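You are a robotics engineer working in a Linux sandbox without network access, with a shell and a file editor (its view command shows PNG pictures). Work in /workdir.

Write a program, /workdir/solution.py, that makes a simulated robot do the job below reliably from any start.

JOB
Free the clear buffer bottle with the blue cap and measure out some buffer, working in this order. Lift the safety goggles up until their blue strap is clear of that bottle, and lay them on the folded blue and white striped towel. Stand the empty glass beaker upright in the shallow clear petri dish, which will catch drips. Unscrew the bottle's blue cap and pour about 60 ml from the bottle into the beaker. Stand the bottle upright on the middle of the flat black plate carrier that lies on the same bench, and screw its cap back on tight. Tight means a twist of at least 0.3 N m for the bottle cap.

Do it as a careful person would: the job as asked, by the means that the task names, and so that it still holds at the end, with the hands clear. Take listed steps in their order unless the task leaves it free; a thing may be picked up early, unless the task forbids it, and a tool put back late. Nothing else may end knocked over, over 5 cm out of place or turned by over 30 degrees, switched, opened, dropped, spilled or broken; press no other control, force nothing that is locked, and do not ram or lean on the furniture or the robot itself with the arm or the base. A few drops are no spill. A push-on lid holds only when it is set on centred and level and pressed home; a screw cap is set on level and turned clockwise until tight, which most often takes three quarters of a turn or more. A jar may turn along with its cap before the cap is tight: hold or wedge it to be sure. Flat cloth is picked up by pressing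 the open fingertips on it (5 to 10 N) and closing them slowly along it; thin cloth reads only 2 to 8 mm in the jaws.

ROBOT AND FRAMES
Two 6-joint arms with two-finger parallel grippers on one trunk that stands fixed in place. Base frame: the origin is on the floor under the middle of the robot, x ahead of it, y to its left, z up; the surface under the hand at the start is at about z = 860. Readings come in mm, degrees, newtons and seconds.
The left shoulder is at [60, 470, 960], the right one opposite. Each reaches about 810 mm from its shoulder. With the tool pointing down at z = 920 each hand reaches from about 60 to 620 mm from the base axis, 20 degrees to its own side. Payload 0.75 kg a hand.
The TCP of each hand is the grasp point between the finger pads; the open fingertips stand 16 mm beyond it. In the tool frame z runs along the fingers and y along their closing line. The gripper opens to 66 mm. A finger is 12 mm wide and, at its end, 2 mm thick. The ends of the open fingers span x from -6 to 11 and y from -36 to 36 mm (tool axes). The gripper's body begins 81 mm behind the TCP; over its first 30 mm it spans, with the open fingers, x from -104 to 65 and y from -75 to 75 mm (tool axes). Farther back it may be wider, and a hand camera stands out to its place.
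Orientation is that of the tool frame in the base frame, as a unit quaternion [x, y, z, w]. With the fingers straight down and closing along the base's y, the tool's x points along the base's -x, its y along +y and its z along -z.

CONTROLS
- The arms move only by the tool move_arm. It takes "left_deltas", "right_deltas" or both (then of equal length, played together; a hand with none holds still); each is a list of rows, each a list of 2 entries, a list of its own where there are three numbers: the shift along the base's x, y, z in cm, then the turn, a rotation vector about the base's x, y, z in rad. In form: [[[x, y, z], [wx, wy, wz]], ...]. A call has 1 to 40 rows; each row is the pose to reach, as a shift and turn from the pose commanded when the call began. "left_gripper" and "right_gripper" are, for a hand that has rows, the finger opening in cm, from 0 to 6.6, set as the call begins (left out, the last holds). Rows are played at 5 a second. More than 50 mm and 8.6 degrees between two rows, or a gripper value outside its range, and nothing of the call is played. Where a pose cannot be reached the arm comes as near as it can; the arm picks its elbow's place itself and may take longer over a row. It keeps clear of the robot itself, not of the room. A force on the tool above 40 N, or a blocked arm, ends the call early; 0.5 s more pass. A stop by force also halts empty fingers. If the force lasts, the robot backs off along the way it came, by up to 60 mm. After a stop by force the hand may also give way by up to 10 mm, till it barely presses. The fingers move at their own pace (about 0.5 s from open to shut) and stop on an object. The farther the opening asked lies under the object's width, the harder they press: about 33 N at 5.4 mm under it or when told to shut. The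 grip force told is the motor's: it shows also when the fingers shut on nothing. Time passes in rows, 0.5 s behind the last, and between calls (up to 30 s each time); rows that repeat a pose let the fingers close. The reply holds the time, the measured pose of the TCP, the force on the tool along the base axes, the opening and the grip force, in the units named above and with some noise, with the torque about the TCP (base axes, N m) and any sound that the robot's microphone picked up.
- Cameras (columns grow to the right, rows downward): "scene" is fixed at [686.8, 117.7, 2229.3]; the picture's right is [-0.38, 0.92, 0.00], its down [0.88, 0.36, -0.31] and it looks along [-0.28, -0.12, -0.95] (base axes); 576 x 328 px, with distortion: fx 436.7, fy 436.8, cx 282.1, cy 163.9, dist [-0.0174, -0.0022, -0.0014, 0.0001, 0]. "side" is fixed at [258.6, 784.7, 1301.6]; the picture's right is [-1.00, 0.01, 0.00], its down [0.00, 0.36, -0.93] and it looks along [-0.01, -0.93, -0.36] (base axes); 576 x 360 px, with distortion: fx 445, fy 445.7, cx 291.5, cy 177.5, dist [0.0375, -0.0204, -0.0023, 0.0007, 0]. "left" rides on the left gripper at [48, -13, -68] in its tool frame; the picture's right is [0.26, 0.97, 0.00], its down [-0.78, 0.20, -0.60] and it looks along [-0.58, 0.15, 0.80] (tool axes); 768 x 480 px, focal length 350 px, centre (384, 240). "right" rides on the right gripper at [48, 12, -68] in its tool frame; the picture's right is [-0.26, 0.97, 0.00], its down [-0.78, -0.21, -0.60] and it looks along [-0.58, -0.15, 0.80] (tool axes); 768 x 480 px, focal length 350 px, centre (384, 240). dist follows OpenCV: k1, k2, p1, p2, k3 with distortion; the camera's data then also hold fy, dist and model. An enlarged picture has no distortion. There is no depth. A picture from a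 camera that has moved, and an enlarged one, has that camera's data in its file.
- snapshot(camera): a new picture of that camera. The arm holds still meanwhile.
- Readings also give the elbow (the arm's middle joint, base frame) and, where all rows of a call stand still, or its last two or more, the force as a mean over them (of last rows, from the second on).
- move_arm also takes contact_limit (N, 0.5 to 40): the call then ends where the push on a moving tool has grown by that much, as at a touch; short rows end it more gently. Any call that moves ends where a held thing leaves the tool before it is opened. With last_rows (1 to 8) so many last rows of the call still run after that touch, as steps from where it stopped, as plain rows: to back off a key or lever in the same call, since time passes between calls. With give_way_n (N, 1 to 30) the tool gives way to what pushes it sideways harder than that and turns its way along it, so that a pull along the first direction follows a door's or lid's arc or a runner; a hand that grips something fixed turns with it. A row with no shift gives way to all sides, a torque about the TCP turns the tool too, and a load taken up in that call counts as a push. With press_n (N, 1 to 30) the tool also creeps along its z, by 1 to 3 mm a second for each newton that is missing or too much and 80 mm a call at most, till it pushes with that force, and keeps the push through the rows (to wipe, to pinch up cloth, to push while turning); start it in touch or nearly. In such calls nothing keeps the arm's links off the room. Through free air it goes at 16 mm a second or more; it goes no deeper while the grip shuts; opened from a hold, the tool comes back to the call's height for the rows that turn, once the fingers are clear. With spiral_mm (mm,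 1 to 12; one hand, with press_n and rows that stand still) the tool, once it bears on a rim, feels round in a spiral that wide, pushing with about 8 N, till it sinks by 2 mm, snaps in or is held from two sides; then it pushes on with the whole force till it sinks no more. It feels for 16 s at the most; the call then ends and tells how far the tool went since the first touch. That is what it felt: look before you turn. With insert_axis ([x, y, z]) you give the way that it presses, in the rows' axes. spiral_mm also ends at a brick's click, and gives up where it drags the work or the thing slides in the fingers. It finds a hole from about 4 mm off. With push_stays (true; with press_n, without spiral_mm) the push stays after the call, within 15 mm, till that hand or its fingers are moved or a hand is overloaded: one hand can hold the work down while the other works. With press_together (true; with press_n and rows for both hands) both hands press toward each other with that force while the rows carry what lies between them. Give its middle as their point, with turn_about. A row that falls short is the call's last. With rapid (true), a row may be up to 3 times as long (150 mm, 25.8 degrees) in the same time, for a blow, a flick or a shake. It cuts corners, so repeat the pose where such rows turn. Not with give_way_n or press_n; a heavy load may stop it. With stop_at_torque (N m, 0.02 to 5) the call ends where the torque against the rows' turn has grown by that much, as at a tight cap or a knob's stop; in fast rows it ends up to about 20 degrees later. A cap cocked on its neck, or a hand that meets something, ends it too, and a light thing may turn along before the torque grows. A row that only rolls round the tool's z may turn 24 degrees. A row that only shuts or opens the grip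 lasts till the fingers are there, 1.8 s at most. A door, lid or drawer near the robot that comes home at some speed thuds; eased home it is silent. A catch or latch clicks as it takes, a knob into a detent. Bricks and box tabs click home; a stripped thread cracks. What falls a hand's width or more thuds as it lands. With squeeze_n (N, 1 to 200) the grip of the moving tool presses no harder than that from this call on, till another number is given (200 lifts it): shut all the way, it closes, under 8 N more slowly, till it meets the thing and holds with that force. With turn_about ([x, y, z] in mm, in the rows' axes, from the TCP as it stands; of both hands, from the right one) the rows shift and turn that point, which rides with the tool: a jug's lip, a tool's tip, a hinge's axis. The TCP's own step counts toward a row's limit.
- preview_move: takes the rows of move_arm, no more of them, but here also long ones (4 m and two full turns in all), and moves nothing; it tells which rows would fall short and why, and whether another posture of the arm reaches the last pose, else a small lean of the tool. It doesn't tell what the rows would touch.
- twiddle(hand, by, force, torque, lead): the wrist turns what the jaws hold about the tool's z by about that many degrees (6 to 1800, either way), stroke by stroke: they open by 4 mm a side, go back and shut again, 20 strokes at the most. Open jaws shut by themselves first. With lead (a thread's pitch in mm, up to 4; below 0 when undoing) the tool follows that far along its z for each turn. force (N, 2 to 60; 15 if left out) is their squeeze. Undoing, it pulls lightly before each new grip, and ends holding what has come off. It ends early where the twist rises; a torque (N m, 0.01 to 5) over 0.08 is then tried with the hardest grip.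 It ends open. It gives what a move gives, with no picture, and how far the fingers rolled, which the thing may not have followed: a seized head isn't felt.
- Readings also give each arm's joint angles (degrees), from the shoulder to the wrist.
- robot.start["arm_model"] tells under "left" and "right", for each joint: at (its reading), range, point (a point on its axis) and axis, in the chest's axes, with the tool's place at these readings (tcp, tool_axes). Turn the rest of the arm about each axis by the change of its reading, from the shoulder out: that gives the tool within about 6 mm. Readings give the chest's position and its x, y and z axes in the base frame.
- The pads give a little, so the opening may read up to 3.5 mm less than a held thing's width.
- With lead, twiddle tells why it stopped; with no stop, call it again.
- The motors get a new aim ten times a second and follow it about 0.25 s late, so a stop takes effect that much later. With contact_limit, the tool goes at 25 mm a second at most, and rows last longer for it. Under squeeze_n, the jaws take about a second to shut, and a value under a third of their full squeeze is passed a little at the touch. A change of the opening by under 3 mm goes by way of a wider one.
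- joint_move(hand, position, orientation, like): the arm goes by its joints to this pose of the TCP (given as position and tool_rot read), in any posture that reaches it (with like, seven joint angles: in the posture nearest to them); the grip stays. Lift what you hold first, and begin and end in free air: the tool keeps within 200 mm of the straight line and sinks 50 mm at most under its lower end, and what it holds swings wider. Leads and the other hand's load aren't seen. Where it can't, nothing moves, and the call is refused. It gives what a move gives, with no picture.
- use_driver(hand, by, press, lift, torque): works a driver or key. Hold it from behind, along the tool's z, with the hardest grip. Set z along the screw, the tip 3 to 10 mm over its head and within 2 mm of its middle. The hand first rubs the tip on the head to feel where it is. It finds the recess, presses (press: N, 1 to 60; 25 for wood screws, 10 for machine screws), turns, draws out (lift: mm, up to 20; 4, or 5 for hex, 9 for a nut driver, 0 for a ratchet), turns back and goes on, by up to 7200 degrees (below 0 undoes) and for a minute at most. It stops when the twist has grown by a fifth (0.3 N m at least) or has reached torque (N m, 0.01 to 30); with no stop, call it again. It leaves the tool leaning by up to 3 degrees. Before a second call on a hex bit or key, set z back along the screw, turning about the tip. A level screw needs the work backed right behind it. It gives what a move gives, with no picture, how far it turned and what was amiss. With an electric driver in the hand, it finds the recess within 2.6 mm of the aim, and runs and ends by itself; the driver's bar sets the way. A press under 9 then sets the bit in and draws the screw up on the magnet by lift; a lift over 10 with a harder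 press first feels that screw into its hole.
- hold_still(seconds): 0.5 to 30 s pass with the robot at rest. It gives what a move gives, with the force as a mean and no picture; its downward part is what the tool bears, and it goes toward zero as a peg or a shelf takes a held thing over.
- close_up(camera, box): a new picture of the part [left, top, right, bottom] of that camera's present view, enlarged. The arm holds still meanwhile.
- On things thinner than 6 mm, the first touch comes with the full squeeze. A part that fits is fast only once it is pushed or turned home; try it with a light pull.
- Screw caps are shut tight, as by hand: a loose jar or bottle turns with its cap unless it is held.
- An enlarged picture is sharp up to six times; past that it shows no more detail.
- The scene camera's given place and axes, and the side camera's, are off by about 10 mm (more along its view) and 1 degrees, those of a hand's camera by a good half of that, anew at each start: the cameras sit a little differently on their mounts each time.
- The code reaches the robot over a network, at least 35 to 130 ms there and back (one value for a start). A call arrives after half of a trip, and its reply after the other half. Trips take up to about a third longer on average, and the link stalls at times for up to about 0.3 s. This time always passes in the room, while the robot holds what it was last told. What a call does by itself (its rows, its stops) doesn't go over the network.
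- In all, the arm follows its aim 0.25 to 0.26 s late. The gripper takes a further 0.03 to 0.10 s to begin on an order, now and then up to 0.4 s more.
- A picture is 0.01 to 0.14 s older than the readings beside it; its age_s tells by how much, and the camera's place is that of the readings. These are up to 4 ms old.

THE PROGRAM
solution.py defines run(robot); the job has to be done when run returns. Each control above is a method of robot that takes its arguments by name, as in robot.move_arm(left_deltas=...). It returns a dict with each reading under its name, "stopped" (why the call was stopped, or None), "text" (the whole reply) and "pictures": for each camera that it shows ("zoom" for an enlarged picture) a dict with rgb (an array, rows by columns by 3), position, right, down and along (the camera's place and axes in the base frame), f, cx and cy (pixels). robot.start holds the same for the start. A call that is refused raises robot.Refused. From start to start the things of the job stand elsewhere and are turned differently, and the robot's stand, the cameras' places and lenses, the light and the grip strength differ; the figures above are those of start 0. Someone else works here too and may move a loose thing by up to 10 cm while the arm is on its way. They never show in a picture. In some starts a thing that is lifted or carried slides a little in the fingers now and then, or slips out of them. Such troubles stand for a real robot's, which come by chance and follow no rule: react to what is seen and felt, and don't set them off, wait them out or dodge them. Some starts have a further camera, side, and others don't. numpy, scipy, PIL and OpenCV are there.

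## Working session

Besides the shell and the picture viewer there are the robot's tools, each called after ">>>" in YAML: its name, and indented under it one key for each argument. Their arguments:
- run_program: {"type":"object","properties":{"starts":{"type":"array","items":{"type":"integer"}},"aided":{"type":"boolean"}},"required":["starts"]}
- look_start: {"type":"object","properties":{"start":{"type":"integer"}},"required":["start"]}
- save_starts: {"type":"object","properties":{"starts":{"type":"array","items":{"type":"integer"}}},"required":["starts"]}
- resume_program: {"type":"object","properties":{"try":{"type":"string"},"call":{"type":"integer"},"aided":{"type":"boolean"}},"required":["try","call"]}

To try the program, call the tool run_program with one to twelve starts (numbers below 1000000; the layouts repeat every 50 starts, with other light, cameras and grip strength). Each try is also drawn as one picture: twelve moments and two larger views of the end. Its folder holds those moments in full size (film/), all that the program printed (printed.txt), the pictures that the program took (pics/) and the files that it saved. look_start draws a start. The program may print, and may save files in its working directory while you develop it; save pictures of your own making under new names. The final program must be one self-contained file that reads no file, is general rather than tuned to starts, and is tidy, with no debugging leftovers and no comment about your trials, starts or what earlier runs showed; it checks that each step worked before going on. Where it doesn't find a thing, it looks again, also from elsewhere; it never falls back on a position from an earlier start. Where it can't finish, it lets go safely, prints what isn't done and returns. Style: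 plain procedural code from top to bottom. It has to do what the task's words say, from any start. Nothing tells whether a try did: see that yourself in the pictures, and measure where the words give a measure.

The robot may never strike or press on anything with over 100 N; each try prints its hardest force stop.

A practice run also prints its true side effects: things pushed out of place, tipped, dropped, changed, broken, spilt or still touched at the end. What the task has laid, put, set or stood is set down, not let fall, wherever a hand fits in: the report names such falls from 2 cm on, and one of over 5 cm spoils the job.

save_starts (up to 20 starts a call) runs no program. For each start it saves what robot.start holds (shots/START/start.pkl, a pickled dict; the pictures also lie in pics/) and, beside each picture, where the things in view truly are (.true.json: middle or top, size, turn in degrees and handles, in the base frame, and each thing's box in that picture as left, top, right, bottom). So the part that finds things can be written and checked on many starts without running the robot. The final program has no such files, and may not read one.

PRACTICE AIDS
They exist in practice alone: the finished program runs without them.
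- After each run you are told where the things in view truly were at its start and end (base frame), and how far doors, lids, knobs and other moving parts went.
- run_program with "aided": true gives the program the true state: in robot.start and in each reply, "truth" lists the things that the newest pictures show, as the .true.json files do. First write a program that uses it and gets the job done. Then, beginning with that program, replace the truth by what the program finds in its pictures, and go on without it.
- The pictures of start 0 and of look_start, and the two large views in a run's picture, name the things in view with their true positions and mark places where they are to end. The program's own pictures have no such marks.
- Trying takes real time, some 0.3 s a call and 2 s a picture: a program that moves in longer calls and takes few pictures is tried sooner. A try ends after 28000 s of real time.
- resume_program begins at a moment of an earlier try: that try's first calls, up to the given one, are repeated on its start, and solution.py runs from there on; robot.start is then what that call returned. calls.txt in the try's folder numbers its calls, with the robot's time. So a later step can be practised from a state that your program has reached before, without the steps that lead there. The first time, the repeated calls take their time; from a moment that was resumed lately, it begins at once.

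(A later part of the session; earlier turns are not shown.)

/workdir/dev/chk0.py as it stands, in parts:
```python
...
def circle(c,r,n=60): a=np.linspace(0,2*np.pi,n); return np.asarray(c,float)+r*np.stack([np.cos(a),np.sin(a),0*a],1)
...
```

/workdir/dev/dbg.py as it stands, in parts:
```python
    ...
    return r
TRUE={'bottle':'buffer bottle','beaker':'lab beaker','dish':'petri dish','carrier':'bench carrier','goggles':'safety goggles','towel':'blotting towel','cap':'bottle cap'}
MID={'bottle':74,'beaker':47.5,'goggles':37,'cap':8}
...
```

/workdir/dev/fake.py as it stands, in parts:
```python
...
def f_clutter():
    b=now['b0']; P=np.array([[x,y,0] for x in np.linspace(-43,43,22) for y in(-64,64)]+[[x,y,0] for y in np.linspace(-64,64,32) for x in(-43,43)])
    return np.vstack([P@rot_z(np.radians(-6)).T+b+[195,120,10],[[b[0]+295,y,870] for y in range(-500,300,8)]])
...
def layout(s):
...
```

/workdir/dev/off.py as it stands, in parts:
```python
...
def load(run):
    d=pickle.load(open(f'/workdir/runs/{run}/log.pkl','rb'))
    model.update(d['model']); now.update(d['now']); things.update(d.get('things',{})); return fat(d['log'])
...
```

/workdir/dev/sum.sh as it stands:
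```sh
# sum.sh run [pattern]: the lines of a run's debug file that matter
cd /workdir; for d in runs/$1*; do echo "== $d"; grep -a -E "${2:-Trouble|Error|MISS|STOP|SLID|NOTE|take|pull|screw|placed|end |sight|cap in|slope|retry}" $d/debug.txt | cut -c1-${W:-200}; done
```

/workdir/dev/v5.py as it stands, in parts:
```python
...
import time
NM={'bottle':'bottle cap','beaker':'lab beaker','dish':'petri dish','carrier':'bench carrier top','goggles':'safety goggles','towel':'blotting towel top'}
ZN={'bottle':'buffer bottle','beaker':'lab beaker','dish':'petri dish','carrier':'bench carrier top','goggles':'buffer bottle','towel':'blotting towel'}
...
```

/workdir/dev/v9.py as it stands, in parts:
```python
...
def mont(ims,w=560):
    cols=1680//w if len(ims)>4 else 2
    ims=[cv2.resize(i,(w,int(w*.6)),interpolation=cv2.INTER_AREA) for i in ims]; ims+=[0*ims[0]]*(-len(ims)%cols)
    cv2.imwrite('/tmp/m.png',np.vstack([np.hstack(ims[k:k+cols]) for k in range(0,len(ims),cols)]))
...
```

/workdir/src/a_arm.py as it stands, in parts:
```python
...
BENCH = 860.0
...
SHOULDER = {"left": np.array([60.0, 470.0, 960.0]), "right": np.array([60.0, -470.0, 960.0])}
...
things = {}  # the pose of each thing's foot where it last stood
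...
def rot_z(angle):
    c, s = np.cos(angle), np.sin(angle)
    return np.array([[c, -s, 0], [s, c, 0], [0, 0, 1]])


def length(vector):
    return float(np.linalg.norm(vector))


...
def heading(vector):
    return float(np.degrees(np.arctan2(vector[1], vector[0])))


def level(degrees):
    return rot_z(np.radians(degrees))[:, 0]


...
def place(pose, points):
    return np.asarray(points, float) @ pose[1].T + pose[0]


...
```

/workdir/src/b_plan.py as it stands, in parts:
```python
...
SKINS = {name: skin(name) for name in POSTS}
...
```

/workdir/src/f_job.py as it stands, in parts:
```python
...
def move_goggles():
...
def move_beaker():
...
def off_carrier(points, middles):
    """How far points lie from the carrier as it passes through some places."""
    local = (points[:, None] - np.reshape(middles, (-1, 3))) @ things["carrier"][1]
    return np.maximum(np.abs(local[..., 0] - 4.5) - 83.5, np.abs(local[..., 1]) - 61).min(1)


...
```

```bash
cd /workdir && cut -c1-210 runs/040_start54/debug.txt | grep -v -E "cal |stroke|screw|tilt \[|neck|cpu" | head -110
```

```text
[58] shared [np.int64(1533), np.int64(423), np.int64(332)]
[58] locate bottle 0.87 [476.92  52.12 860.  ] 0.0 ['scene', 'scene', 'scene'] true ([475.0, 50.0, 934.0], -90.0, 0)
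[58] locate dish 0.79 [534.51 259.01 860.  ] 0.0 ['scene', 'scene', 'scene'] true None
[58] locate beaker 0.65 [400.15 260.71 860.  ] 0.0 ['scene', 'scene', 'scene'] true ([401.0, 260.0, 907.0], -168.0, 0)
[58] locate carrier 0.83 [ 631.78 -214.43  860.  ] 341.0 ['scene', 'scene', 'scene'] true ([628.0, -216.0, 884.0], -109.0, None)
[58] locate goggles 0.73 [466.41  50.91 860.  ] 2.0 ['scene', 'scene', 'scene'] true ([465.0, 50.0, 897.0], -90.0, 1)
[58] locate towel 0.98 [ 426.84 -185.74  860.  ] -12.52880859375 ['scene', 'scene', 'scene'] true None
[58] MARK prepare call 57
[100] locate goggles 0.74 [466.93  53.47 860.  ] 359.0 ['scene'] true ([465.0, 50.0, 897.0], -90.0, 1)
[109] take goggles 4.2 [-2.8  1.5 -3.   0.   0.2  0.5] true-model [0.3 0.4 1.5] tilt true 17 model 14.3
[129] over [-1.2  0.3  2.9 -0.2  0.2 -0.1] true-model [-1.9  0.3  0.1] tilt true 2 model 0.2
[130] down [-0.7 -0.6 -0.4 -0.1  0.2 -0.4] true-model [-1.6  1.   0.3] tilt true 2 model 0.2
[140] locate goggles 0.81 [ 427.74 -181.92  876.  ] 349.0 ['scene'] true ([425.0, -184.0, 913.0], -100.0, 0)
[140] locate towel 0.63 [ 451.43 -191.3   860.  ] -12.094757080078125 ['scene'] true None
[140] locate towel 0.66 [ 451.59 -191.25  860.  ] -12.26477336883545 ['scene'] true None
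[140] MARK move_goggles call 80
[147] locate beaker 0.61 [400.11 261.3  860.  ] 0.0 ['left', 'scene'] true ([401.0, 260.0, 907.0], -168.0, 0)
[154] take beaker 3.3 [-1.   0.1 -0.7  0.  -0.1  0.2] true-model [ 2.1 -0.9  0.5] tilt true 0 model 0.0
[158] locate dish 0.62 [534.22 258.42 860.  ] 0.0 ['left', 'scene'] true ([533.0, 255.0, 867.0], 10.0, 0)
[158] sight base 0.4266662299633026 [10.15  0.64  0.  ] true-model [ 1.6 -0.3  0. ] tilt true 1 model 0.3
[164] over [ 0.7  0.8  8.6 -0.2 -0.7 -0.4] true-model [ 1.  -1.6  1. ] tilt true 1 model 0.7
[166] down [ 2.9  2.6  4.9 -0.  -1.   0.7] true-model [-0.  -2.2  2.8] tilt true 5 model 1.0
[176] locate beaker 0.68 [538.9  259.17 864.  ] 0.0 ['scene'] true ([531.0, 257.0, 916.0], -148.0, 9)
[176] locate beaker 0.34 [648.39 237.93 864.  ] 0.0 ['scene'] true ([531.0, 257.0, 916.0], -148.0, 9)
[176] retry move_beaker the beaker is not to be seen
[182] locate bottle 0.92 [477.11  52.17 860.  ] 0.0 ['scene'] true ([475.0, 50.0, 934.0], -89.0, 0)
[182] locate goggles 0.82 [ 427.7  -182.16  876.  ] 349.0 ['scene'] true ([425.0, -184.0, 913.0], -100.0, 0)
[182] locate dish 0.56 [532.13 256.41 860.  ] 0.0 ['scene'] true None
[182] locate dish 0.55 [531.16 260.95 860.  ] 0.0 ['scene'] true None
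[182] retry the dish is not to be seen
[182] locate carrier 0.92 [ 631.64 -214.41  860.  ] 341.0 ['scene'] true ([628.0, -216.0, 884.0], -109.0, None)
[182] locate beaker 0.67 [538.81 259.31 864.  ] 0.0 ['scene'] true ([531.0, 257.0, 916.0], -148.0, 9)
[191] locate beaker 0.57 [538.2  259.34 864.  ] 0.0 ['left', 'scene'] true ([531.0, 257.0, 916.0], -148.0, 9)
[198] take beaker 4.7 [-0.6 -1.5 -0.4  0.3 -0.1 -0.3] true-model [-3.5 -0.9  3.5] tilt true 9 model 0.0
[202] locate dish 0.68 [532.46 258.85 860.  ] 0.0 ['left', 'scene'] true ([531.0, 256.0, 867.0], 14.0, 0)
[202] sight base 0.3642488718032837 [-12.25  -0.34   0.  ] true-model [-3.6 -0.1  3.3] tilt true 8 model 0.6
[209] over [-0.2  0.6  3.2 -0.  -0.1 -0.1] true-model [-3.3 -0.4  3.3] tilt true 8 model 0.1
[210] down [-0.   0.4  1.5 -0.3 -0.2  0.1] true-model [-3.6 -1.   2.9] tilt true 8 model 0.3
[220] locate beaker 0.73 [537.77 259.77 864.  ] 0.0 ['scene'] true ([530.0, 257.0, 916.0], -143.0, 9)
[220] locate dish 0.57 [529.96 260.74 860.  ] 0.0 ['scene'] true None
[220] placed 7.873414131794172 [('lab beaker', [530.0, 257.0, 916.0], -143.0, 9, [861.0, 971.0])]
[220] MARK move_beaker call 141
[220] locate bottle 0.88 [477.04  52.19 860.  ] 0.0 ['scene', 'scene', 'scene'] true ([475.0, 50.0, 934.0], -89.0, 0)
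[220] locate carrier 0.83 [ 631.77 -214.42  860.  ] 341.0 ['scene', 'scene', 'scene'] true ([628.0, -216.0, 884.0], -109.0, None)
[220] places [-45.   0.   0.] [-84. 156.   0.] 56.46928809714534
[247] locate bottle 0.92 [477.08  52.27 860.  ] 0.0 ['scene'] true ([475.0, 50.0, 934.0], -89.0, 0)
[255] take bottle 59.3 [-0.5  1.1  0.8 -0.3  0.2 -0.2] true-model [-2.3 -2.4  0. ] tilt true 0 model 0.0
[263] over [-0.7  0.1  4.4 -0.4  0.2  0. ] true-model [-2.4 -2.2 -0.3] tilt true 1 model 0.5
[264] down [-0.1  0.6  0.2 -0.  -0.1  0.2] true-model [-1.9 -2.8 -0.2] tilt true 0 model 0.1
[270] take bottle 59.3 [-0.  -0.   0.1  0.1 -0.  -0.1] true-model [-1.1 -1.7 -0. ] tilt true 0 model 0.0
[278] locate carrier 0.92 [ 631.71 -214.4   860.  ] 341.0 ['scene'] true ([628.0, -216.0, 884.0], -109.0, None)
[288] pressed [ 0.7 -2.   0.2 -0.1 -0.1 -0.2] [12.7, 0.2, 26.9] ([628.0, -216.0, 884.0], -109.0, None)
[298] dragged [ 1.2 -2.3  0.6  0.1 -0.2 -0.4] [-13.9, -19.7, 17.3] ([551.0, -62.0, 884.0], -108.0, None)
[309] locate carrier 0.92 [553.61 -59.   860.  ] 342.0 ['scene'] true ([551.0, -61.0, 884.0], -108.0, None)
[309] MARK make_room call 186
[311] sight bottle 0.96 [0.6  0.12 0.  ] [433.65  53.68 860.  ] ([431.0, 52.0, 934.0], -86.0, 0)
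[396] pull [-0.49  0.35 10.38] [-20.2, -17.9, -4.8]
[397] cap true-model [-1.9 -2.3  0.9] tilt true 1 model 0.3
[409] MARK open_bottle call 241
[409] slope 0.17
[409] locate beaker 0.67 [537.54 260.2  864.  ] 0.0 ['scene'] true ([530.0, 257.0, 916.0], -143.0, 9)
[420] pour (-23.718148530662642, -1) true-model [-0.9 -2.7 -0.2] tilt true 1 model 0.1
[437] watch [-128.57 -120.46   47.36] 89.45349727328087
[437] MARK start_pour call 250
[506] MARK test_pour call 286
[514] locate carrier 0.88 [553.66 -59.22 860.  ] 342.0 ['scene'] true ([551.0, -61.0, 884.0], -108.0, None)
[520] over [-1.3 -1.6  2.3  0.1  0.3  0.1] true-model [-3.4 -2.1  0.6] tilt true 1 model 0.4
[522] down [-2.3 -1.2 -0.2 -0.1 -0.1 -0.4] true-model [-2.4 -1.6  0.2] tilt true 1 model 0.1
[527] take bottle 59.4 [-0.2  0.2  0.3  0.2 -0.1 -0.2] true-model [-2.4 -1.4 -0. ] tilt true 0 model 0.0
[528] sight collar 0.95 [-0.18  0.36  0.  ] [551.38 -59.9  884.  ] ([549.0, -61.0, 958.0], -99.0, 0)
[528] MARK stand_bottle call 300
[528] cap in hand 0.88 [ 0.4 -0.4 -1.8] 1 true-model [-5.  -0.9 -0.9] tilt true 55 model 55.9
[541] cap in hand 0.86 [-0.5  0.   0.9] 1 true-model [-2.1 -2.3  0.1] tilt true 2 model 2.3
[543] sight cap 0.66 [0.79 0.51 0.  ] [ 553.24  -59.79 1033.21] ([550.0, -62.0, 1041.0], -180.0, 2)
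[549] sight cap 0.68 [-0.16 -1.13  0.  ] [ 548.16  -59.4  1040.22] ([545.0, -61.0, 1048.0], -180.0, 2)
[634] STOP move_arm stopped in row 10 (right hand): the torque grew by the amount asked; the commanded pose is now the measured one
[642] STOP move_arm stopped in row 7 (right hand): the torque grew by the amount asked; the commanded pose is now the measured one
[652] MARK close_bottle call 366
[653] sight bottle 0.97 [-0.39  2.01  0.  ] [546.93 -61.84 884.  ] ([545.0, -63.0, 958.0], -100.0, 1)
[656] over [-1.1  0.5  7.5 -0.3  0.  -0.4] true-model [-1.7 -2.3  0.6] tilt true 1 model 0.3
[658] down [ 0.7  0.1  0.2 -0.3 -0.1  0.3] true-model [-1.3 -1.9 -0.2] tilt true 1 model 0.3
[659] sight bottle 0.97 [-0.02 -0.14  0.  ] [554.42 -59.31 884.  ] ([553.0, -61.0, 958.0], -100.0, 1)
[675] locate bottle 0.89 [556.66 -58.21 884.  ] 0.0 ['scene'] true ([554.0, -61.0, 958.0], -100.0, 0)
[675] MARK leave_bottle call 380
[677] retry return_carrier the right arm finds no free way
[684] locate bottle 0.89 [556.69 -58.2  884.  ] 0.0 ['scene'] true ([554.0, -61.0, 958.0], -100.0, 0)
[684] locate goggles 0.27 [ 439.17 -165.41  876.  ] 202.0 ['scene'] true ([389.0, -163.0, 913.0], -80.0, 0)
[684] locate goggles 0.63 [ 391.23 -161.34  876.  ] 9.0 ['scene'] true ([389.0, -163.0, 913.0], -80.0, 0)
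[684] locate dish 0.52 [530.83 252.89 860.  ] 0.0 ['scene'] true None
[684] locate dish 0.44 [530.54 253.15 860.  ] 0.0 ['scene'] true None
[684] retry the dish is not to be seen
[684] locate carrier 0.91 [553.57 -58.93 860.  ] 342.0 ['scene'] true ([551.0, -61.0, 884.0], -108.0, None)
[684] locate beaker 0.71 [537.27 259.65 864.  ] 0.0 ['scene'] true ([530.0, 257.0, 916.0], -143.0, 9)
[695] locate carrier 0.91 [553.55 -58.91 860.  ] 342.0 ['scene'] true ([551.0, -61.0, 884.0], -108.0, None)
[705] pressed [-1.5  2.3  1.  -0.2 -0.1  0.5] [-16.2, -4.5, 19.7] ([551.0, -61.0, 884.0], -108.0, None)
[715] dragged [ 0.5 -0.9 -0.4 -1.3 -1.5  1.4] [-20.4, 3.3, 19.7] ([631.0, -204.0, 884.0], -119.0, None)
[724] locate carrier 0.92 [ 634.22 -202.01  860.  ] 331.0 ['scene'] true ([631.0, -204.0, 884.0], -119.0, None)
[724] locate bottle 0.9 [ 638.   -202.07  884.  ] 0.0 ['scene'] true ([634.0, -204.0, 958.0], -111.0, 0)
[724] locate bottle 0.64 [ 638.43 -201.92  884.  ] 0.0 ['scene'] true ([634.0, -204.0, 958.0], -111.0, 0)
[724] end 4.20308202088893 ([634.0, -204.0, 958.0], -111.0, 0) ([631.0, -204.0, 884.0], -119.0, None)
[724] MARK return_carrier call 414
```

```bash
cd /workdir && ls runs/040_start54 runs/040_start54/film; python3 - <<'E'
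from dev.off import *
L=load('040_start54')
for i,(t,x) in enumerate(L[:30]): print(i,t,x[0] if isinstance(x,tuple) else '', [v['camera'] for v in x[1]] if t=='look' else '')
E
```

```text
runs/040_start54:
calls.txt
debug.txt
film
film.png
log.pkl
pics
printed.txt
solution.py

runs/040_start54/film:
00_0s.png
01_35s.png
02_100s.png
03_142s.png
04_202s.png
05_293s.png
06_376s.png
07_489s.png
08_581s.png
09_613s.png
10_671s.png
11_725s.png
0 look goggles ['scene']
1 look goggles ['scene']
2 look towel ['scene']
3 look towel ['scene']
4 look beaker ['left', 'scene']
5 look dish ['left', 'scene']
6 beaker  
7 look beaker ['scene']
8 look beaker ['scene']
9 look bottle ['scene']
10 look goggles ['scene']
11 look dish ['scene']
12 look dish ['scene']
13 look carrier ['scene']
14 look beaker ['scene']
15 look beaker ['left', 'scene']
16 look dish ['left', 'scene']
17 beaker  
18 look beaker ['scene']
19 look dish ['scene']
20 look bottle ['scene']
21 look carrier ['scene']
22 look carrier ['scene']
23 sight bottle 
24 look beaker ['scene']
25 whole  
26 pour  
27 pour  
28 pour  
29 pour  
```

```bash
cd /workdir && W=170 bash dev/sum.sh 0[34] "sight base|placed" 2>/dev/null | grep -B1 -E "sight base|placed" | grep -v "^--"; python3 - <<'E'
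from dev.v9 import *
ims=[]
for r in ['040_start54','040_start53','040_start59','040_start72','040_start85','040_start101']:
    L=load(r); v=[x for t,x in L if t=='beaker'][0]; ims.append(bgr(v))
mont(ims,560)
E
```

```text
== runs/035_start5
[169] placed 4.074125410013436 [('lab beaker', [385.0, 272.0, 911.0], -173.0, 0, [864.0, 959.0])]
== runs/038_start38
[138] sight base 0.24 [  7.97 -17.67   0.  ] [265.76 288.69 896.19] ([262.0, 304.0, 944.0], 96.0, 1)
[148] sight base 0.21 [11.99 -9.47  0.  ] [271.42 295.27 902.86] ([262.0, 303.0, 950.0], 95.0, 1)
[159] sight base 0.22 [  6.17 -12.53   0.  ] [264.14 293.   898.41] ([262.0, 304.0, 946.0], 96.0, 1)
[168] sight base 0.21 [12.26 -9.53  0.  ] [272.03 295.24 902.48] ([263.0, 303.0, 950.0], 96.0, 1)
== runs/039_start38
[138] sight base 0.5712358951568604 [2.6  0.66 0.  ] true-model [ 4.2 -1.5 -0.7] tilt true 1 model 0.9
[155] placed 1.7651445958305954 [('lab beaker', [329.0, 245.0, 911.0], 96.0, 0, [864.0, 959.0])]
== runs/040_start101
[163] sight base 0.6537732481956482 [-0.03  1.47  0.  ] true-model [ 6.2 -0.1 -0.4] tilt true 0 model 0.5
[180] placed 3.6098785114731045 [('lab beaker', [422.0, 305.0, 911.0], 121.0, 0, [864.0, 959.0])]
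== runs/040_start53
[159] sight base 0.37542036175727844 [ 12.79 -11.39   0.  ] true-model [-1.  -2.5  0.7] tilt true 2 model 0.4
[175] placed 3.649177122422312 [('lab beaker', [465.0, 398.0, 911.0], 98.0, 0, [864.0, 959.0])]
== runs/040_start54
[158] sight base 0.4266662299633026 [10.15  0.64  0.  ] true-model [ 1.6 -0.3  0. ] tilt true 1 model 0.3
[202] sight base 0.3642488718032837 [-12.25  -0.34   0.  ] true-model [-3.6 -0.1  3.3] tilt true 8 model 0.6
[220] placed 7.873414131794172 [('lab beaker', [530.0, 257.0, 916.0], -143.0, 9, [861.0, 971.0])]
== runs/040_start59
[160] sight base 0.40754759311676025 [1.51 0.91 0.  ] true-model [ 5.2 -3.5 -1. ] tilt true 2 model 0.7
[178] placed 2.880175336597077 [('lab beaker', [483.0, 158.0, 911.0], -137.0, 0, [864.0, 959.0])]
== runs/040_start72
[166] sight base 0.5984650254249573 [ 0.78 -0.42  0.  ] true-model [-5.7  0.2 -0.1] tilt true 1 model 0.1
[186] placed 5.990605661412203 [('lab beaker', [486.0, 106.0, 911.0], 85.0, 0, [864.0, 959.0])]
== runs/040_start85
[160] sight base 0.5324639081954956 [-1.99 -3.64  0.  ] true-model [ 5.7 -4.3 -1.1] tilt true 2 model 0.3
[179] placed 1.8872027754370135 [('lab beaker', [512.0, 105.0, 911.0], -6.0, 0, [864.0, 959.0])]
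```

View /tmp/m.png

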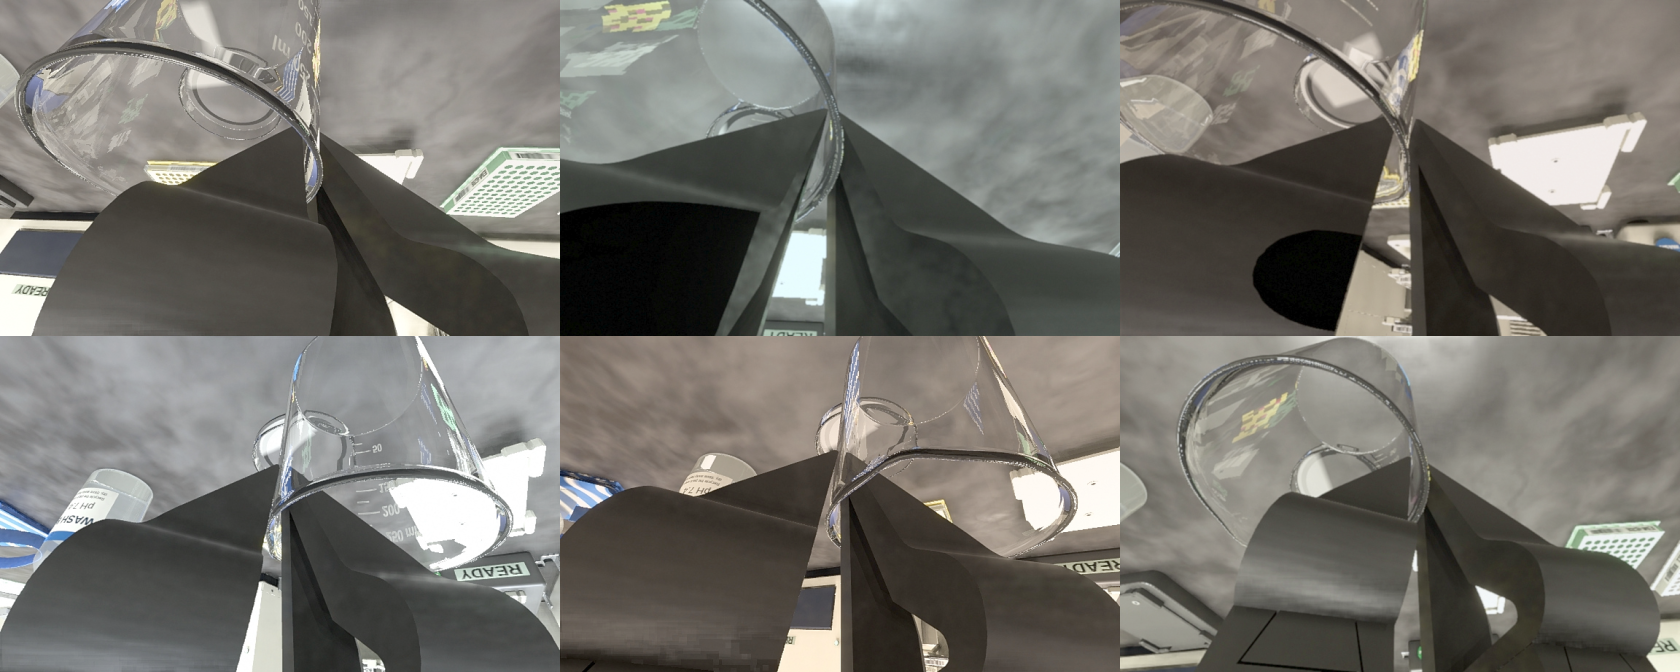

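```bash
cd /workdir && for s in 53 59 72 85 101; do echo == $s; grep -a -A2 "sight base" runs/040_start$s/debug.txt | grep -E "over|down" | cut -c1-110; done; grep -a -A2 "sight base" runs/039_start38/debug.txt | grep -E "over|down" | cut -c1-110; python3 - <<'E'
import cv2,numpy as np,glob
fs=sorted(glob.glob('/workdir/runs/040_start54/film/*.png'))
ims=[cv2.imread(f) for f in fs]; print(ims[0].shape)
sel=[4,5,6,7,10,11]
ims=[cv2.resize(ims[i],(560,int(560*ims[i].shape[0]/ims[i].shape[1]))) for i in sel]
cv2.imwrite('/tmp/m.png',np.vstack([np.hstack(ims[:3]),np.hstack(ims[3:])]))
E
```

```text
== 53
[166] over [-0.4  1.6  2.6  0.  -0.1 -0.3] true-model [-0.1 -3.5  0.9] tilt true 1 model 0.1
[167] down [-0.   0.4 -0.6  0.3  0.1  0.4] true-model [-0.8 -3.3  1.3] tilt true 1 model 0.3
== 59
[166] over [-1.  -1.4  5.1 -0.3 -0.3  0.4] true-model [ 6.1 -5.3 -1.7] tilt true 6 model 0.4
[168] down [ 1.1  1.3  3.  -0.7 -0.5  0.3] true-model [ 5.9 -5.8 -0.6] tilt true 5 model 0.8
== 72
[173] over [ 1.   2.5  2.8 -0.1 -0.1  0.2] true-model [-5.4  0.7 -0.3] tilt true 1 model 0.2
[174] down [ 0.8  1.9  0.1  0.5 -0.4  0.2] true-model [-5.3  0.8  0.1] tilt true 1 model 0.6
== 85
[167] over [0.1 0.6 2.3 0.1 0.  0.2] true-model [ 5.1 -5.8 -0.8] tilt true 2 model 0.1
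[168] down [-0.1 -0.6  0.3 -0.2 -0.1  0.1] true-model [ 5.2 -5.4  0.3] tilt true 1 model 0.3
== 101
[170] over [-0.8 -0.3  2.7 -0.  -0.2 -0.1] true-model [ 6.4 -1.  -0.2] tilt true 0 model 0.2
[171] down [-0.9  0.2 -0.6  0.   0.   0.1] true-model [ 6.6 -1.6  0.1] tilt true 0 model 0.0
[145] over [-0.3  1.1  3.   0.  -0.2 -0.1] true-model [ 3.8 -0.6  0.6] tilt true 1 model 0.2
[146] down [-0.4  0.1 -0.4 -0.2  0.2  0.1] true-model [ 4.  -1.4 -0.3] tilt true 0 model 0.3
(400, 640, 3)
```

View /tmp/m.png

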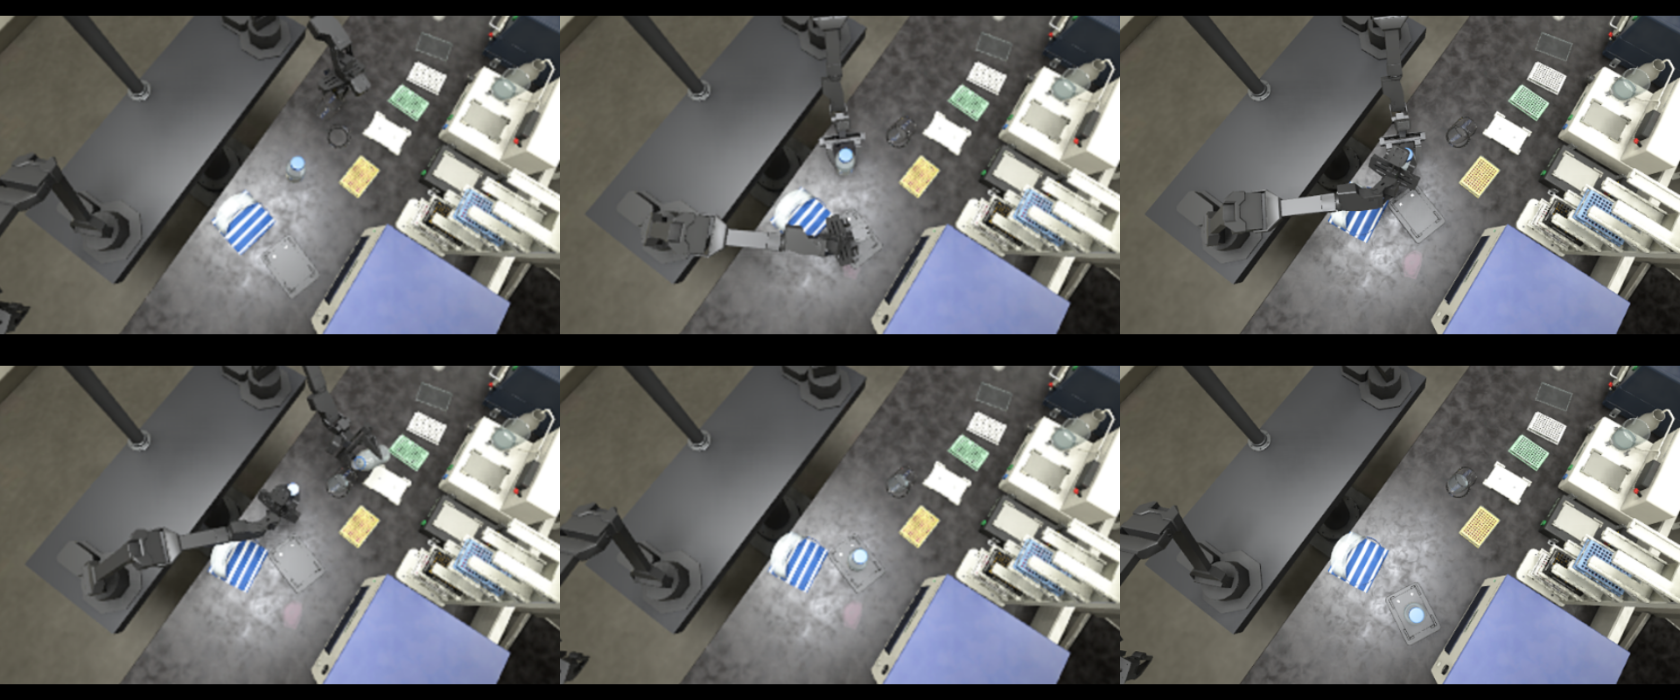

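```bash
cd /workdir && for r in 039_start38 040_start53 040_start54 040_start59 040_start72 040_start85 040_start101; do echo == $r; sed -n '1,/MARK move_beaker/p' runs/$r/debug.txt | grep -a -E "locate (dish|beaker)|take beaker|sight base|placed" | head -9 | cut -c1-150; done; cat dev/fake.py
```

```text
== 039_start38
[126] locate beaker 0.75 [227.43 365.96 860.  ] 0.0 ['left', 'scene'] true ([229.0, 365.0, 907.0], 100.0, 0)
[134] take beaker 2.2 [-0.5 -0.5 -0.8  0.4  0.1 -0.5] true-model [ 2.9 -1.4  0.5] tilt true 0 model 0.0
[138] locate dish 0.91 [328.02 247.09 860.  ] 0.0 ['left', 'scene'] true ([329.0, 248.0, 867.0], 1.0, 0)
[138] sight base 0.5712358951568604 [2.6  0.66 0.  ] true-model [ 4.2 -1.5 -0.7] tilt true 1 model 0.9
[155] locate beaker 0.77 [325.95 245.54 864.  ] 0.0 ['scene'] true ([329.0, 245.0, 911.0], 96.0, 0)
[155] locate dish 0.85 [327.6  246.16 860.  ] 0.0 ['scene'] true None
[155] placed 1.7651445958305954 [('lab beaker', [329.0, 245.0, 911.0], 96.0, 0, [864.0, 959.0])]
== 040_start53
[58] locate dish 0.85 [466.26 402.71 860.  ] 0.0 ['scene', 'scene', 'scene'] true None
[58] locate beaker 0.66 [338.68 400.22 860.  ] 0.0 ['scene', 'scene', 'scene'] true ([336.0, 398.0, 907.0], 91.0, 0)
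[148] locate beaker 0.68 [337.57 400.23 860.  ] 0.0 ['left', 'scene'] true ([336.0, 398.0, 907.0], 91.0, 0)
[156] take beaker 2.3 [-0.4  0.2 -0.2  0.2  0.1  0.3] true-model [-0.6 -3.4  0.5] tilt true 1 model 0.0
[159] locate dish 0.93 [466.68 401.78 860.  ] 0.0 ['left', 'scene'] true ([465.0, 401.0, 867.0], 111.0, 0)
[159] sight base 0.37542036175727844 [ 12.79 -11.39   0.  ] true-model [-1.  -2.5  0.7] tilt true 2 model 0.4
[175] locate beaker 0.78 [464.49 399.56 864.  ] 0.0 ['scene'] true ([465.0, 398.0, 911.0], 98.0, 0)
[175] locate dish 0.72 [467.31 401.88 860.  ] 0.0 ['scene'] true None
[175] placed 3.649177122422312 [('lab beaker', [465.0, 398.0, 911.0], 98.0, 0, [864.0, 959.0])]
== 040_start54
[58] locate dish 0.79 [534.51 259.01 860.  ] 0.0 ['scene', 'scene', 'scene'] true None
[58] locate beaker 0.65 [400.15 260.71 860.  ] 0.0 ['scene', 'scene', 'scene'] true ([401.0, 260.0, 907.0], -168.0, 0)
[147] locate beaker 0.61 [400.11 261.3  860.  ] 0.0 ['left', 'scene'] true ([401.0, 260.0, 907.0], -168.0, 0)
[154] take beaker 3.3 [-1.   0.1 -0.7  0.  -0.1  0.2] true-model [ 2.1 -0.9  0.5] tilt true 0 model 0.0
[158] locate dish 0.62 [534.22 258.42 860.  ] 0.0 ['left', 'scene'] true ([533.0, 255.0, 867.0], 10.0, 0)
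[158] sight base 0.4266662299633026 [10.15  0.64  0.  ] true-model [ 1.6 -0.3  0. ] tilt true 1 model 0.3
[176] locate beaker 0.68 [538.9  259.17 864.  ] 0.0 ['scene'] true ([531.0, 257.0, 916.0], -148.0, 9)
[176] locate beaker 0.34 [648.39 237.93 864.  ] 0.0 ['scene'] true ([531.0, 257.0, 916.0], -148.0, 9)
[182] locate dish 0.56 [532.13 256.41 860.  ] 0.0 ['scene'] true None
== 040_start59
[58] locate dish 0.81 [473.62 165.71 860.  ] 0.0 ['scene', 'scene', 'scene'] true None
[58] locate beaker 0.67 [319.01 281.92 860.  ] 0.0 ['scene', 'scene', 'scene'] true ([324.0, 280.0, 907.0], -136.0, 0)
[149] locate beaker 0.7 [319.86 283.08 860.  ] 0.0 ['left', 'scene'] true ([324.0, 280.0, 907.0], -136.0, 0)
[156] take beaker 5.8 [ 0.1 -0.1 -0.8 -0.1 -0.4 -0.1] true-model [ 4.2 -3.  -0.5] tilt true 0 model 0.0
[160] locate dish 0.73 [474.07 165.97 860.  ] 0.0 ['left', 'scene'] true ([477.0, 162.0, 867.0], 45.0, 0)
[160] sight base 0.40754759311676025 [1.51 0.91 0.  ] true-model [ 5.2 -3.5 -1. ] tilt true 2 model 0.7
[178] locate beaker 0.9 [475.95 161.39 864.  ] 0.0 ['scene'] true ([483.0, 158.0, 911.0], -137.0, 0)
[178] locate dish 0.85 [474.54 163.9  860.  ] 0.0 ['scene'] true None
[178] placed 2.880175336597077 [('lab beaker', [483.0, 158.0, 911.0], -137.0, 0, [864.0, 959.0])]
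== 040_start72
[62] locate dish 0.74 [490.33 100.46 860.  ] 0.0 ['scene', 'scene', 'scene'] true None
[62] locate beaker 0.7 [350.47 167.21 860.  ] 0.0 ['scene', 'scene', 'scene'] true ([343.0, 169.0, 907.0], 93.0, 0)
[154] locate beaker 0.73 [349.29 167.33 860.  ] 0.0 ['left', 'scene'] true ([343.0, 169.0, 907.0], 93.0, 0)
[162] take beaker 3.4 [-0.2 -0.9  0.4 -0.  -0.2 -0.2] true-model [-5.7 -0.8  0.5] tilt true 1 model 0.0
[166] locate dish 0.74 [491.18 100.47 860.  ] 0.0 ['left', 'scene'] true ([485.0, 106.0, 867.0], -3.0, 0)
[166] sight base 0.5984650254249573 [ 0.78 -0.42  0.  ] true-model [-5.7  0.2 -0.1] tilt true 1 model 0.1
[186] locate beaker 0.85 [493.32 103.25 864.  ] 0.0 ['scene'] true ([486.0, 106.0, 911.0], 85.0, 0)
[186] locate dish 0.81 [493.49  97.27 860.  ] 0.0 ['scene'] true None
[186] placed 5.990605661412203 [('lab beaker', [486.0, 106.0, 911.0], 85.0, 0, [864.0, 959.0])]
== 040_start85
[59] locate dish 0.79 [504.88 108.9  860.  ] 0.0 ['scene', 'scene', 'scene'] true None
[59] locate beaker 0.71 [383.3   94.89 860.  ] 0.0 ['scene', 'scene', 'scene'] true ([388.0, 94.0, 907.0], -5.0, 0)
[149] locate beaker 0.69 [383.22  95.1  860.  ] 0.0 ['left', 'scene'] true ([388.0, 94.0, 907.0], -5.0, 0)
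[156] take beaker 3.6 [ 0.3  0.8 -0.2 -0.2 -0.2 -0.2] true-model [ 5.3 -3.6 -0.5] tilt true 0 model 0.0
[160] locate dish 0.74 [504.93 108.48 860.  ] 0.0 ['left', 'scene'] true ([511.0, 107.0, 867.0], 31.0, 0)
[160] sight base 0.5324639081954956 [-1.99 -3.64  0.  ] true-model [ 5.7 -4.3 -1.1] tilt true 2 model 0.3
[179] locate beaker 0.77 [507.29 107.92 864.  ] 0.0 ['scene'] true ([512.0, 105.0, 911.0], -6.0, 0)
[179] locate dish 0.84 [507.02 106.05 860.  ] 0.0 ['scene'] true None
[179] placed 1.8872027754370135 [('lab beaker', [512.0, 105.0, 911.0], -6.0, 0, [864.0, 959.0])]
== 040_start101
[60] locate dish 0.84 [417.35 308.96 860.  ] 0.0 ['scene', 'scene', 'scene'] true None
[60] locate beaker 0.69 [280.49 254.25 860.  ] 0.0 ['scene', 'scene', 'scene'] true ([286.0, 252.0, 907.0], 100.0, 0)
[151] locate beaker 0.73 [280.47 253.65 860.  ] 0.0 ['left', 'scene'] true ([286.0, 252.0, 907.0], 100.0, 0)
[159] take beaker 3.4 [-1.3 -0.7 -0.8 -0.1 -0.3 -0.1] true-model [ 5.5 -1.6 -0.5] tilt true 0 model 0.0
[163] locate dish 0.87 [417.29 307.81 860.  ] 0.0 ['left', 'scene'] true ([423.0, 307.0, 867.0], -27.0, 0)
[163] sight base 0.6537732481956482 [-0.03  1.47  0.  ] true-model [ 6.2 -0.1 -0.4] tilt true 0 model 0.5
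[180] locate beaker 0.78 [415.08 305.8  864.  ] 0.0 ['scene'] true ([422.0, 305.0, 911.0], 121.0, 0)
[180] locate dish 0.73 [417.34 308.61 860.  ] 0.0 ['scene'] true None
[180] placed 3.6098785114731045 [('lab beaker', [422.0, 305.0, 911.0], 121.0, 0, [864.0, 959.0])]
"kinematic dry run of the planner on the true layouts"
from dev.chk0 import *
import dev.off as O, time, traceback
load('020_start0'); model.update(model_from(np.zeros(len(SPREAD))))
def setq(h,q,g=None):
    m=q-model[h,'offset']; now[h+'_joint angles']=np.insert(np.degrees(m*motor_signs(h)),2,0); p,R=as_told(h,m); now[h+'_position']=p; now[h+'_tool_rot']=Rotation.from_matrix(R).as_quat()
    if g is not None: now[h+'_finger_gap']=g
OUT=[]; ROWS=[0]
def f_play(h,path,push=None,**o): setq(h,path[-1]); ROWS[0]+=len(path)+3
def f_grip(h,o,**k): now[h+'_finger_gap']=o; return o
def f_take(h,name,planned): now[h+"_finger_gap"]=np.mean(GAPS[name]); held[h]=name,compose(inverse(pose_of(h)),things[name])
def f_go(hand,entries):
    for m,way,path in entries[:8]:
        if go_to(hand,path[0]):
            n=sys._getframe(1).f_code.co_name
            if n!='park': OUT.append('%s:%s m%.2f e%.1f'%(n[:4] if n!='reach_for' else sys._getframe(1).f_locals['name'][:4],hand[0],m,ease(hand,path)))
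            return way
    raise Trouble('no way (%d entries) in %s'%(len(entries),sys._getframe(1).f_code.co_name))
O.play=f_play; O.swing=lambda h,q:setq(h,q); O.search=lambda *a:0; O.sight=lambda sh,foot,c=0:foot; O.find_shape=lambda *a:(0,0,0); O.check_cap=lambda:0; O.close_up=lambda *a:{"pose":[0]}; O.command=lambda *a,**k:None; O.true_place=lambda n:0; O.grip=f_grip; O.take=f_take; O.go_to_best=f_go; O.look=lambda *a,**k:None; O.DEBUG=lambda *a:None; O.keep=lambda t,v:v; O.hold_error=lambda h:0; O.tr=lambda *a:0
def f_clutter():
    b=now['b0']; P=np.array([[x,y,0] for x in np.linspace(-43,43,22) for y in(-64,64)]+[[x,y,0] for y in np.linspace(-64,64,32) for x in(-43,43)])
    return np.vstack([P@rot_z(np.radians(-6)).T+b+[195,120,10],[[b[0]+295,y,870] for y in range(-500,300,8)]])
O.clutter=f_clutter; O.call=lambda *a,**k:0; O.snapshot=lambda *a:0; O.st=lambda h:[0]*9; O.rel=lambda:0
def f_grip(h,o,**k): now[h+'_finger_gap']=o or 41; return o or 41
O.grip=f_grip
def f_screw(a): held.pop('right')
O.screw_cap=f_screw; O.tip_bottle=lambda d:0
_wp=working_places
def f_wp():
    r=_wp(); OUT.append('spot %s goal %s'%((r[0]-things['bottle'][0])[:2].astype(int),(r[1]-things['carrier'][0])[:2].astype(int))); return r
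O.working_places=f_wp
import inspect
_src=open('/workdir/src/b_plan.py').read(); _src=_src[_src.index('def clearance'):_src.index('def ease')].replace('def clearance','def why').replace('return min(least + [ball_gap(balls, others)])','least+=[ball_gap(balls,others)]; names=["floor","base","wall"]+[n for n in set(things)-{load and load[0]} for _ in POSTS[n]]+["arm"]; k=np.argsort(least)[:3]; return [(names[i],round(float(least[i]))) for i in k]')
exec(_src,O.__dict__); why=O.why
def layout(s):
    T=true_things(s); things.clear(); held.clear(); OUT.clear(); ROWS[0]=0; now['last']={}; now.pop('carrier home',0); now.pop('cap loosened',0)
    for n,k in TRUE.items():
        if n=='cap': continue
        t=T.get(k) or T[k+' top']; c=t.get('centre') or t['top']
        things[n]=at(c,BENCH),rot_z(np.radians(t['yaw']+90 if n in('goggles','carrier') else 0))
    for h in HANDS: setq(h,parked(h),66)
    now['back edge']=max(f[0] for f,_ in things.values())+100
    now['b0']=things['bottle'][0]
    return T
def dry(steps,starts):
    for s in starts:
        layout(s); t=time.time()
        try:
            for f in steps:
                f()
                if f.__name__=='move_beaker' and len(steps)>2: OUT.clear()
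        except Trouble as e: OUT.append('TROUBLE %s'%e)
        print(s,'%.0fs'%(time.time()-t),'%ds'%(ROWS[0]/5),' | '.join(OUT),flush=True)
if __name__=='__main__':
    import os; exec(os.environ.get('SET',''),O.__dict__)
    dry([getattr(O,n) for n in sys.argv[1].split(',')],eval(sys.argv[2]))
```

```bash
cd /workdir && cat > dev/lane.py <<'E'
from dev.fake import *
def rect(c,yaw,a,b): return c[:2]+np.array([[a,b],[-a,b],[-a,-b],[a,-b]])@rot_z(np.radians(yaw))[:2,:2].T
ims=[]
for s in eval(sys.argv[1]):
    T=layout(s); tw=T.get('blotting towel') or T['blotting towel top']
    things['towel']=things['towel'][0],rot_z(np.radians(tw['yaw']))
    if s==0: print(tw)
    O.move_goggles(); O.move_beaker()
    spot,goal=_wp()
    if length(goal-things['carrier'][0])<1: continue
    sq=rect(things['towel'][0],tw['yaw'],77,77); P=np.vstack([np.linspace(sq[k],sq[(k+1)%4],30) for k in range(4)]); P=np.c_[P,np.full(len(P),BENCH)]
    lane=np.linspace(things['carrier'][0],goal,8)[1:]
    print(s,'spot',(spot-things['bottle'][0])[:2].round(),'goal',(goal-things['carrier'][0])[:2].round(),'towel %.0f clutter %.0f dish %.0f bottle %.0f'%tuple(off_carrier(p,lane).min() for p in (P,f_clutter(),place(things['dish'],SKINS['dish']),spot[None])),flush=True)
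    im=np.full((330,420,3),255,np.uint8); px=lambda p:np.round(np.c_[(420-np.atleast_2d(p)[:,1])/2,(800-np.atleast_2d(p)[:,0])/2]).astype(np.int32)
    cv2.polylines(im,[px(sq)],True,(255,0,0)); yaw=heading(things['carrier'][1][:,0])
    for c,col in((things['carrier'][0],(0,0,0)),(goal,(0,0,255))): cv2.polylines(im,[px(rect(c+4.5*level(yaw),yaw,83.5,61))],True,col)
    for c,r,col in((things['bottle'][0],16,(0,0,0)),(spot,16,(0,0,255)),(things['dish'][0],22,(0,128,0)),(SHOULDER['left'],368,(0,200,200)),(SHOULDER['right'],322,(0,200,200))): cv2.circle(im,px(c)[0].tolist(),r,col)
    for p in px(f_clutter()): cv2.circle(im,p.tolist(),1,(99,99,99))
    cv2.putText(im,str(s),(5,20),0,.7,(0,0,0)); ims.append(im[:300])
ims+=[ims[0]*0]*(-len(ims)%4); cv2.imwrite('/tmp/m.png',np.vstack([np.hstack(ims[k:k+4]) for k in range(0,len(ims),4)]))
E
timeout 550 python3 -m dev.lane "range(40)"
```

```text
{'name': 'blotting towel', 'centre': [278.0, -210.0, 868.0], 'size': [158.0, 164.0, 17.0], 'yaw': 66.0, 'tilt': 0, 'foot_top_z': [860.0, 877.0], 'box': [207, 121, 272, 183]}Traceback (most recent call last):
  File "<frozen runpy>", line 203, in _run_module_as_main
  File "<frozen runpy>", line 88, in _run_code
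  File "/workdir/dev/lane.py", line 9, in <module>
    spot,goal=_wp()
              ^^^
NameError: name '_wp' is not defined. Did you mean: 'f_wp'?
```

View /tmp/m.png

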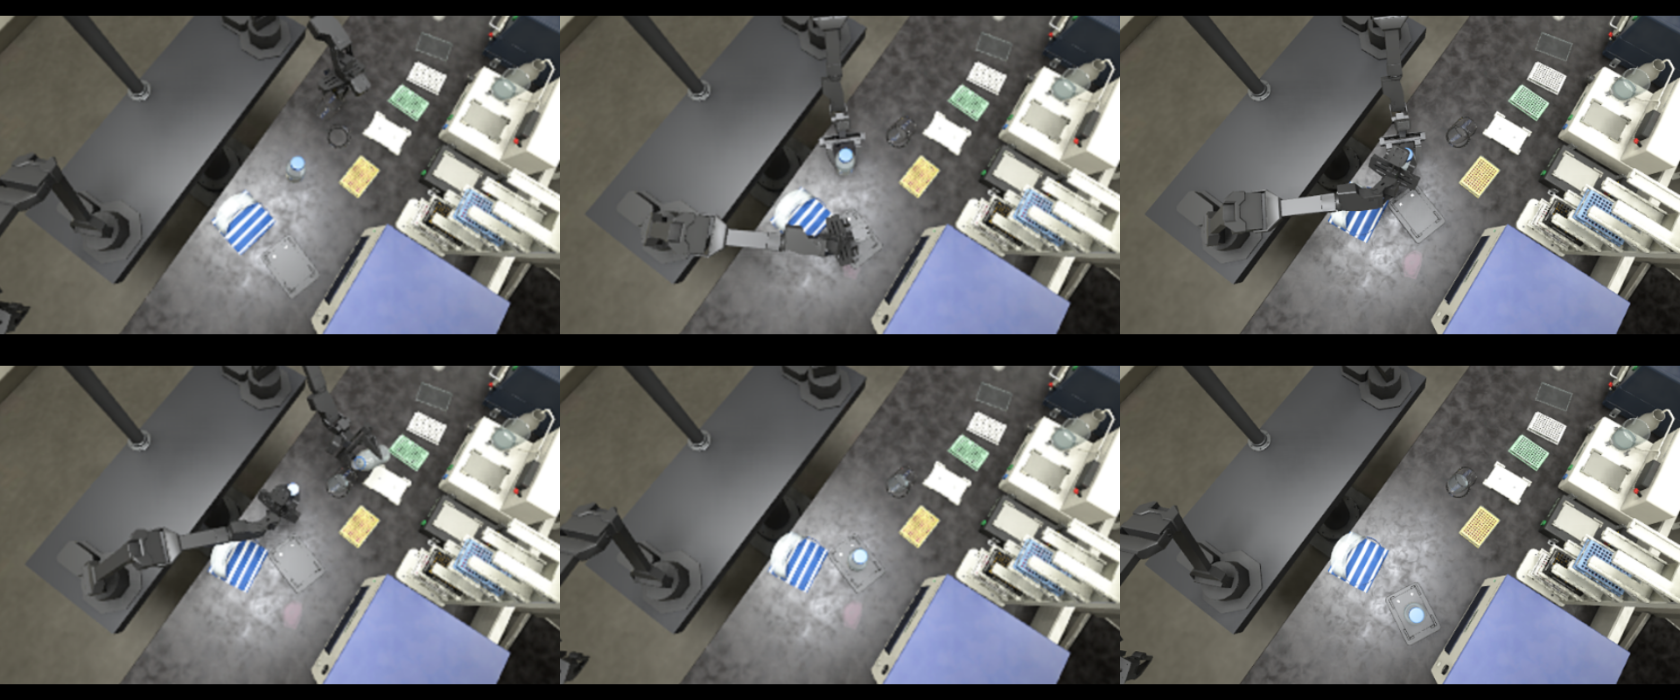

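```bash
cd /workdir && sed -i 's/spot,goal=_wp()/spot,goal=working_places()/' dev/lane.py && timeout 550 python3 -m dev.lane "range(40)"
```

```text
{'name': 'blotting towel', 'centre': [278.0, -210.0, 868.0], 'size': [158.0, 164.0, 17.0], 'yaw': 66.0, 'tilt': 0, 'foot_top_z': [860.0, 877.0], 'box': [207, 121, 272, 183]}
0 spot [-15. -15.] goal [-60.   0.] towel 45 clutter 16 dish 186 bottle 79
1 spot [-15.   0.] goal [-72. -12.] towel 89 clutter 3 dish 216 bottle 69
3 spot [-15. -30.] goal [-24.  24.] towel 86 clutter 45 dish 348 bottle 109
4 spot [-30. -15.] goal [-72. 156.] towel -17 clutter 39 dish 186 bottle 57
5 spot [0. 0.] goal [-84.  96.] towel 26 clutter 19 dish 254 bottle 77
6 spot [0. 0.] goal [-36.   0.] towel 118 clutter -4 dish 192 bottle 116
7 spot [0. 0.] goal [-36. 108.] towel 36 clutter 55 dish 183 bottle 113
8 spot [0. 0.] goal [-36.  48.] towel 22 clutter 26 dish 218 bottle 79
9 spot [0. 0.] goal [  0. 168.] towel 34 clutter 40 dish 97 bottle 71
10 spot [0. 0.] goal [-108.  108.] towel 26 clutter 15 dish 198 bottle 53
11 spot [0. 0.] goal [-48.   0.] towel 92 clutter 21 dish 169 bottle 63
12 spot [0. 0.] goal [-24.   0.] towel 89 clutter 21 dish 96 bottle 57
13 spot [0. 0.] goal [-84.  96.] towel 12 clutter 23 dish 234 bottle 118
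14 spot [0. 0.] goal [-24. 108.] towel 11 clutter 32 dish 196 bottle 83
15 spot [ 0. 15.] goal [-72.  72.] towel 71 clutter 48 dish 288 bottle 61
16 spot [0. 0.] goal [-36. 120.] towel 17 clutter 69 dish 333 bottle 106
17 spot [0. 0.] goal [-36.  12.] towel 83 clutter 6 dish 222 bottle 90
18 spot [0. 0.] goal [-24.  24.] towel 83 clutter 37 dish 261 bottle 126
19 spot [0. 0.] goal [-48.  48.] towel 28 clutter 33 dish 205 bottle 129
20 spot [-15.   0.] goal [-84.  36.] towel 44 clutter 7 dish 124 bottle 99
21 spot [0. 0.] goal [-48. 168.] towel 33 clutter 56 dish 229 bottle 53
22 spot [-45.  30.] goal [-120.  180.] towel 36 clutter 37 dish 93 bottle 54
23 spot [0. 0.] goal [-36.   0.] towel 83 clutter 8 dish 201 bottle 95
24 spot [0. 0.] goal [-24.  12.] towel 44 clutter 88 dish 304 bottle 115
25 spot [0. 0.] goal [-108.   84.] towel 39 clutter 8 dish 253 bottle 145
26 spot [-60.  30.] goal [-108.   96.] towel 83 clutter 14 dish 133 bottle 54
27 spot [-15.   0.] goal [-48.  48.] towel 24 clutter 18 dish 247 bottle 185
28 spot [ 0. 45.] goal [-144.  156.] towel 16 clutter 46 dish 140 bottle 55
29 spot [-15.   0.] goal [-36.  72.] towel 27 clutter 21 dish 235 bottle 196
30 spot [0. 0.] goal [-84.   0.] towel 118 clutter 1 dish 256 bottle 55
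31 spot [0. 0.] goal [-36.  84.] towel 56 clutter 29 dish 171 bottle 76
33 spot [0. 0.] goal [-48.  12.] towel 61 clutter 15 dish 219 bottle 115
34 spot [0. 0.] goal [-36. -24.] towel 100 clutter 5 dish 134 bottle 84
35 spot [-60.  30.] goal [-120.  168.] towel 64 clutter 21 dish 43 bottle 58
36 spot [-15. -30.] goal [-48.  84.] towel 0 clutter 33 dish 238 bottle 118
37 spot [0. 0.] goal [-60. 192.] towel 64 clutter 34 dish 110 bottle 67
39 spot [0. 0.] goal [-24.  24.] towel 74 clutter 83 dish 263 bottle 69
```

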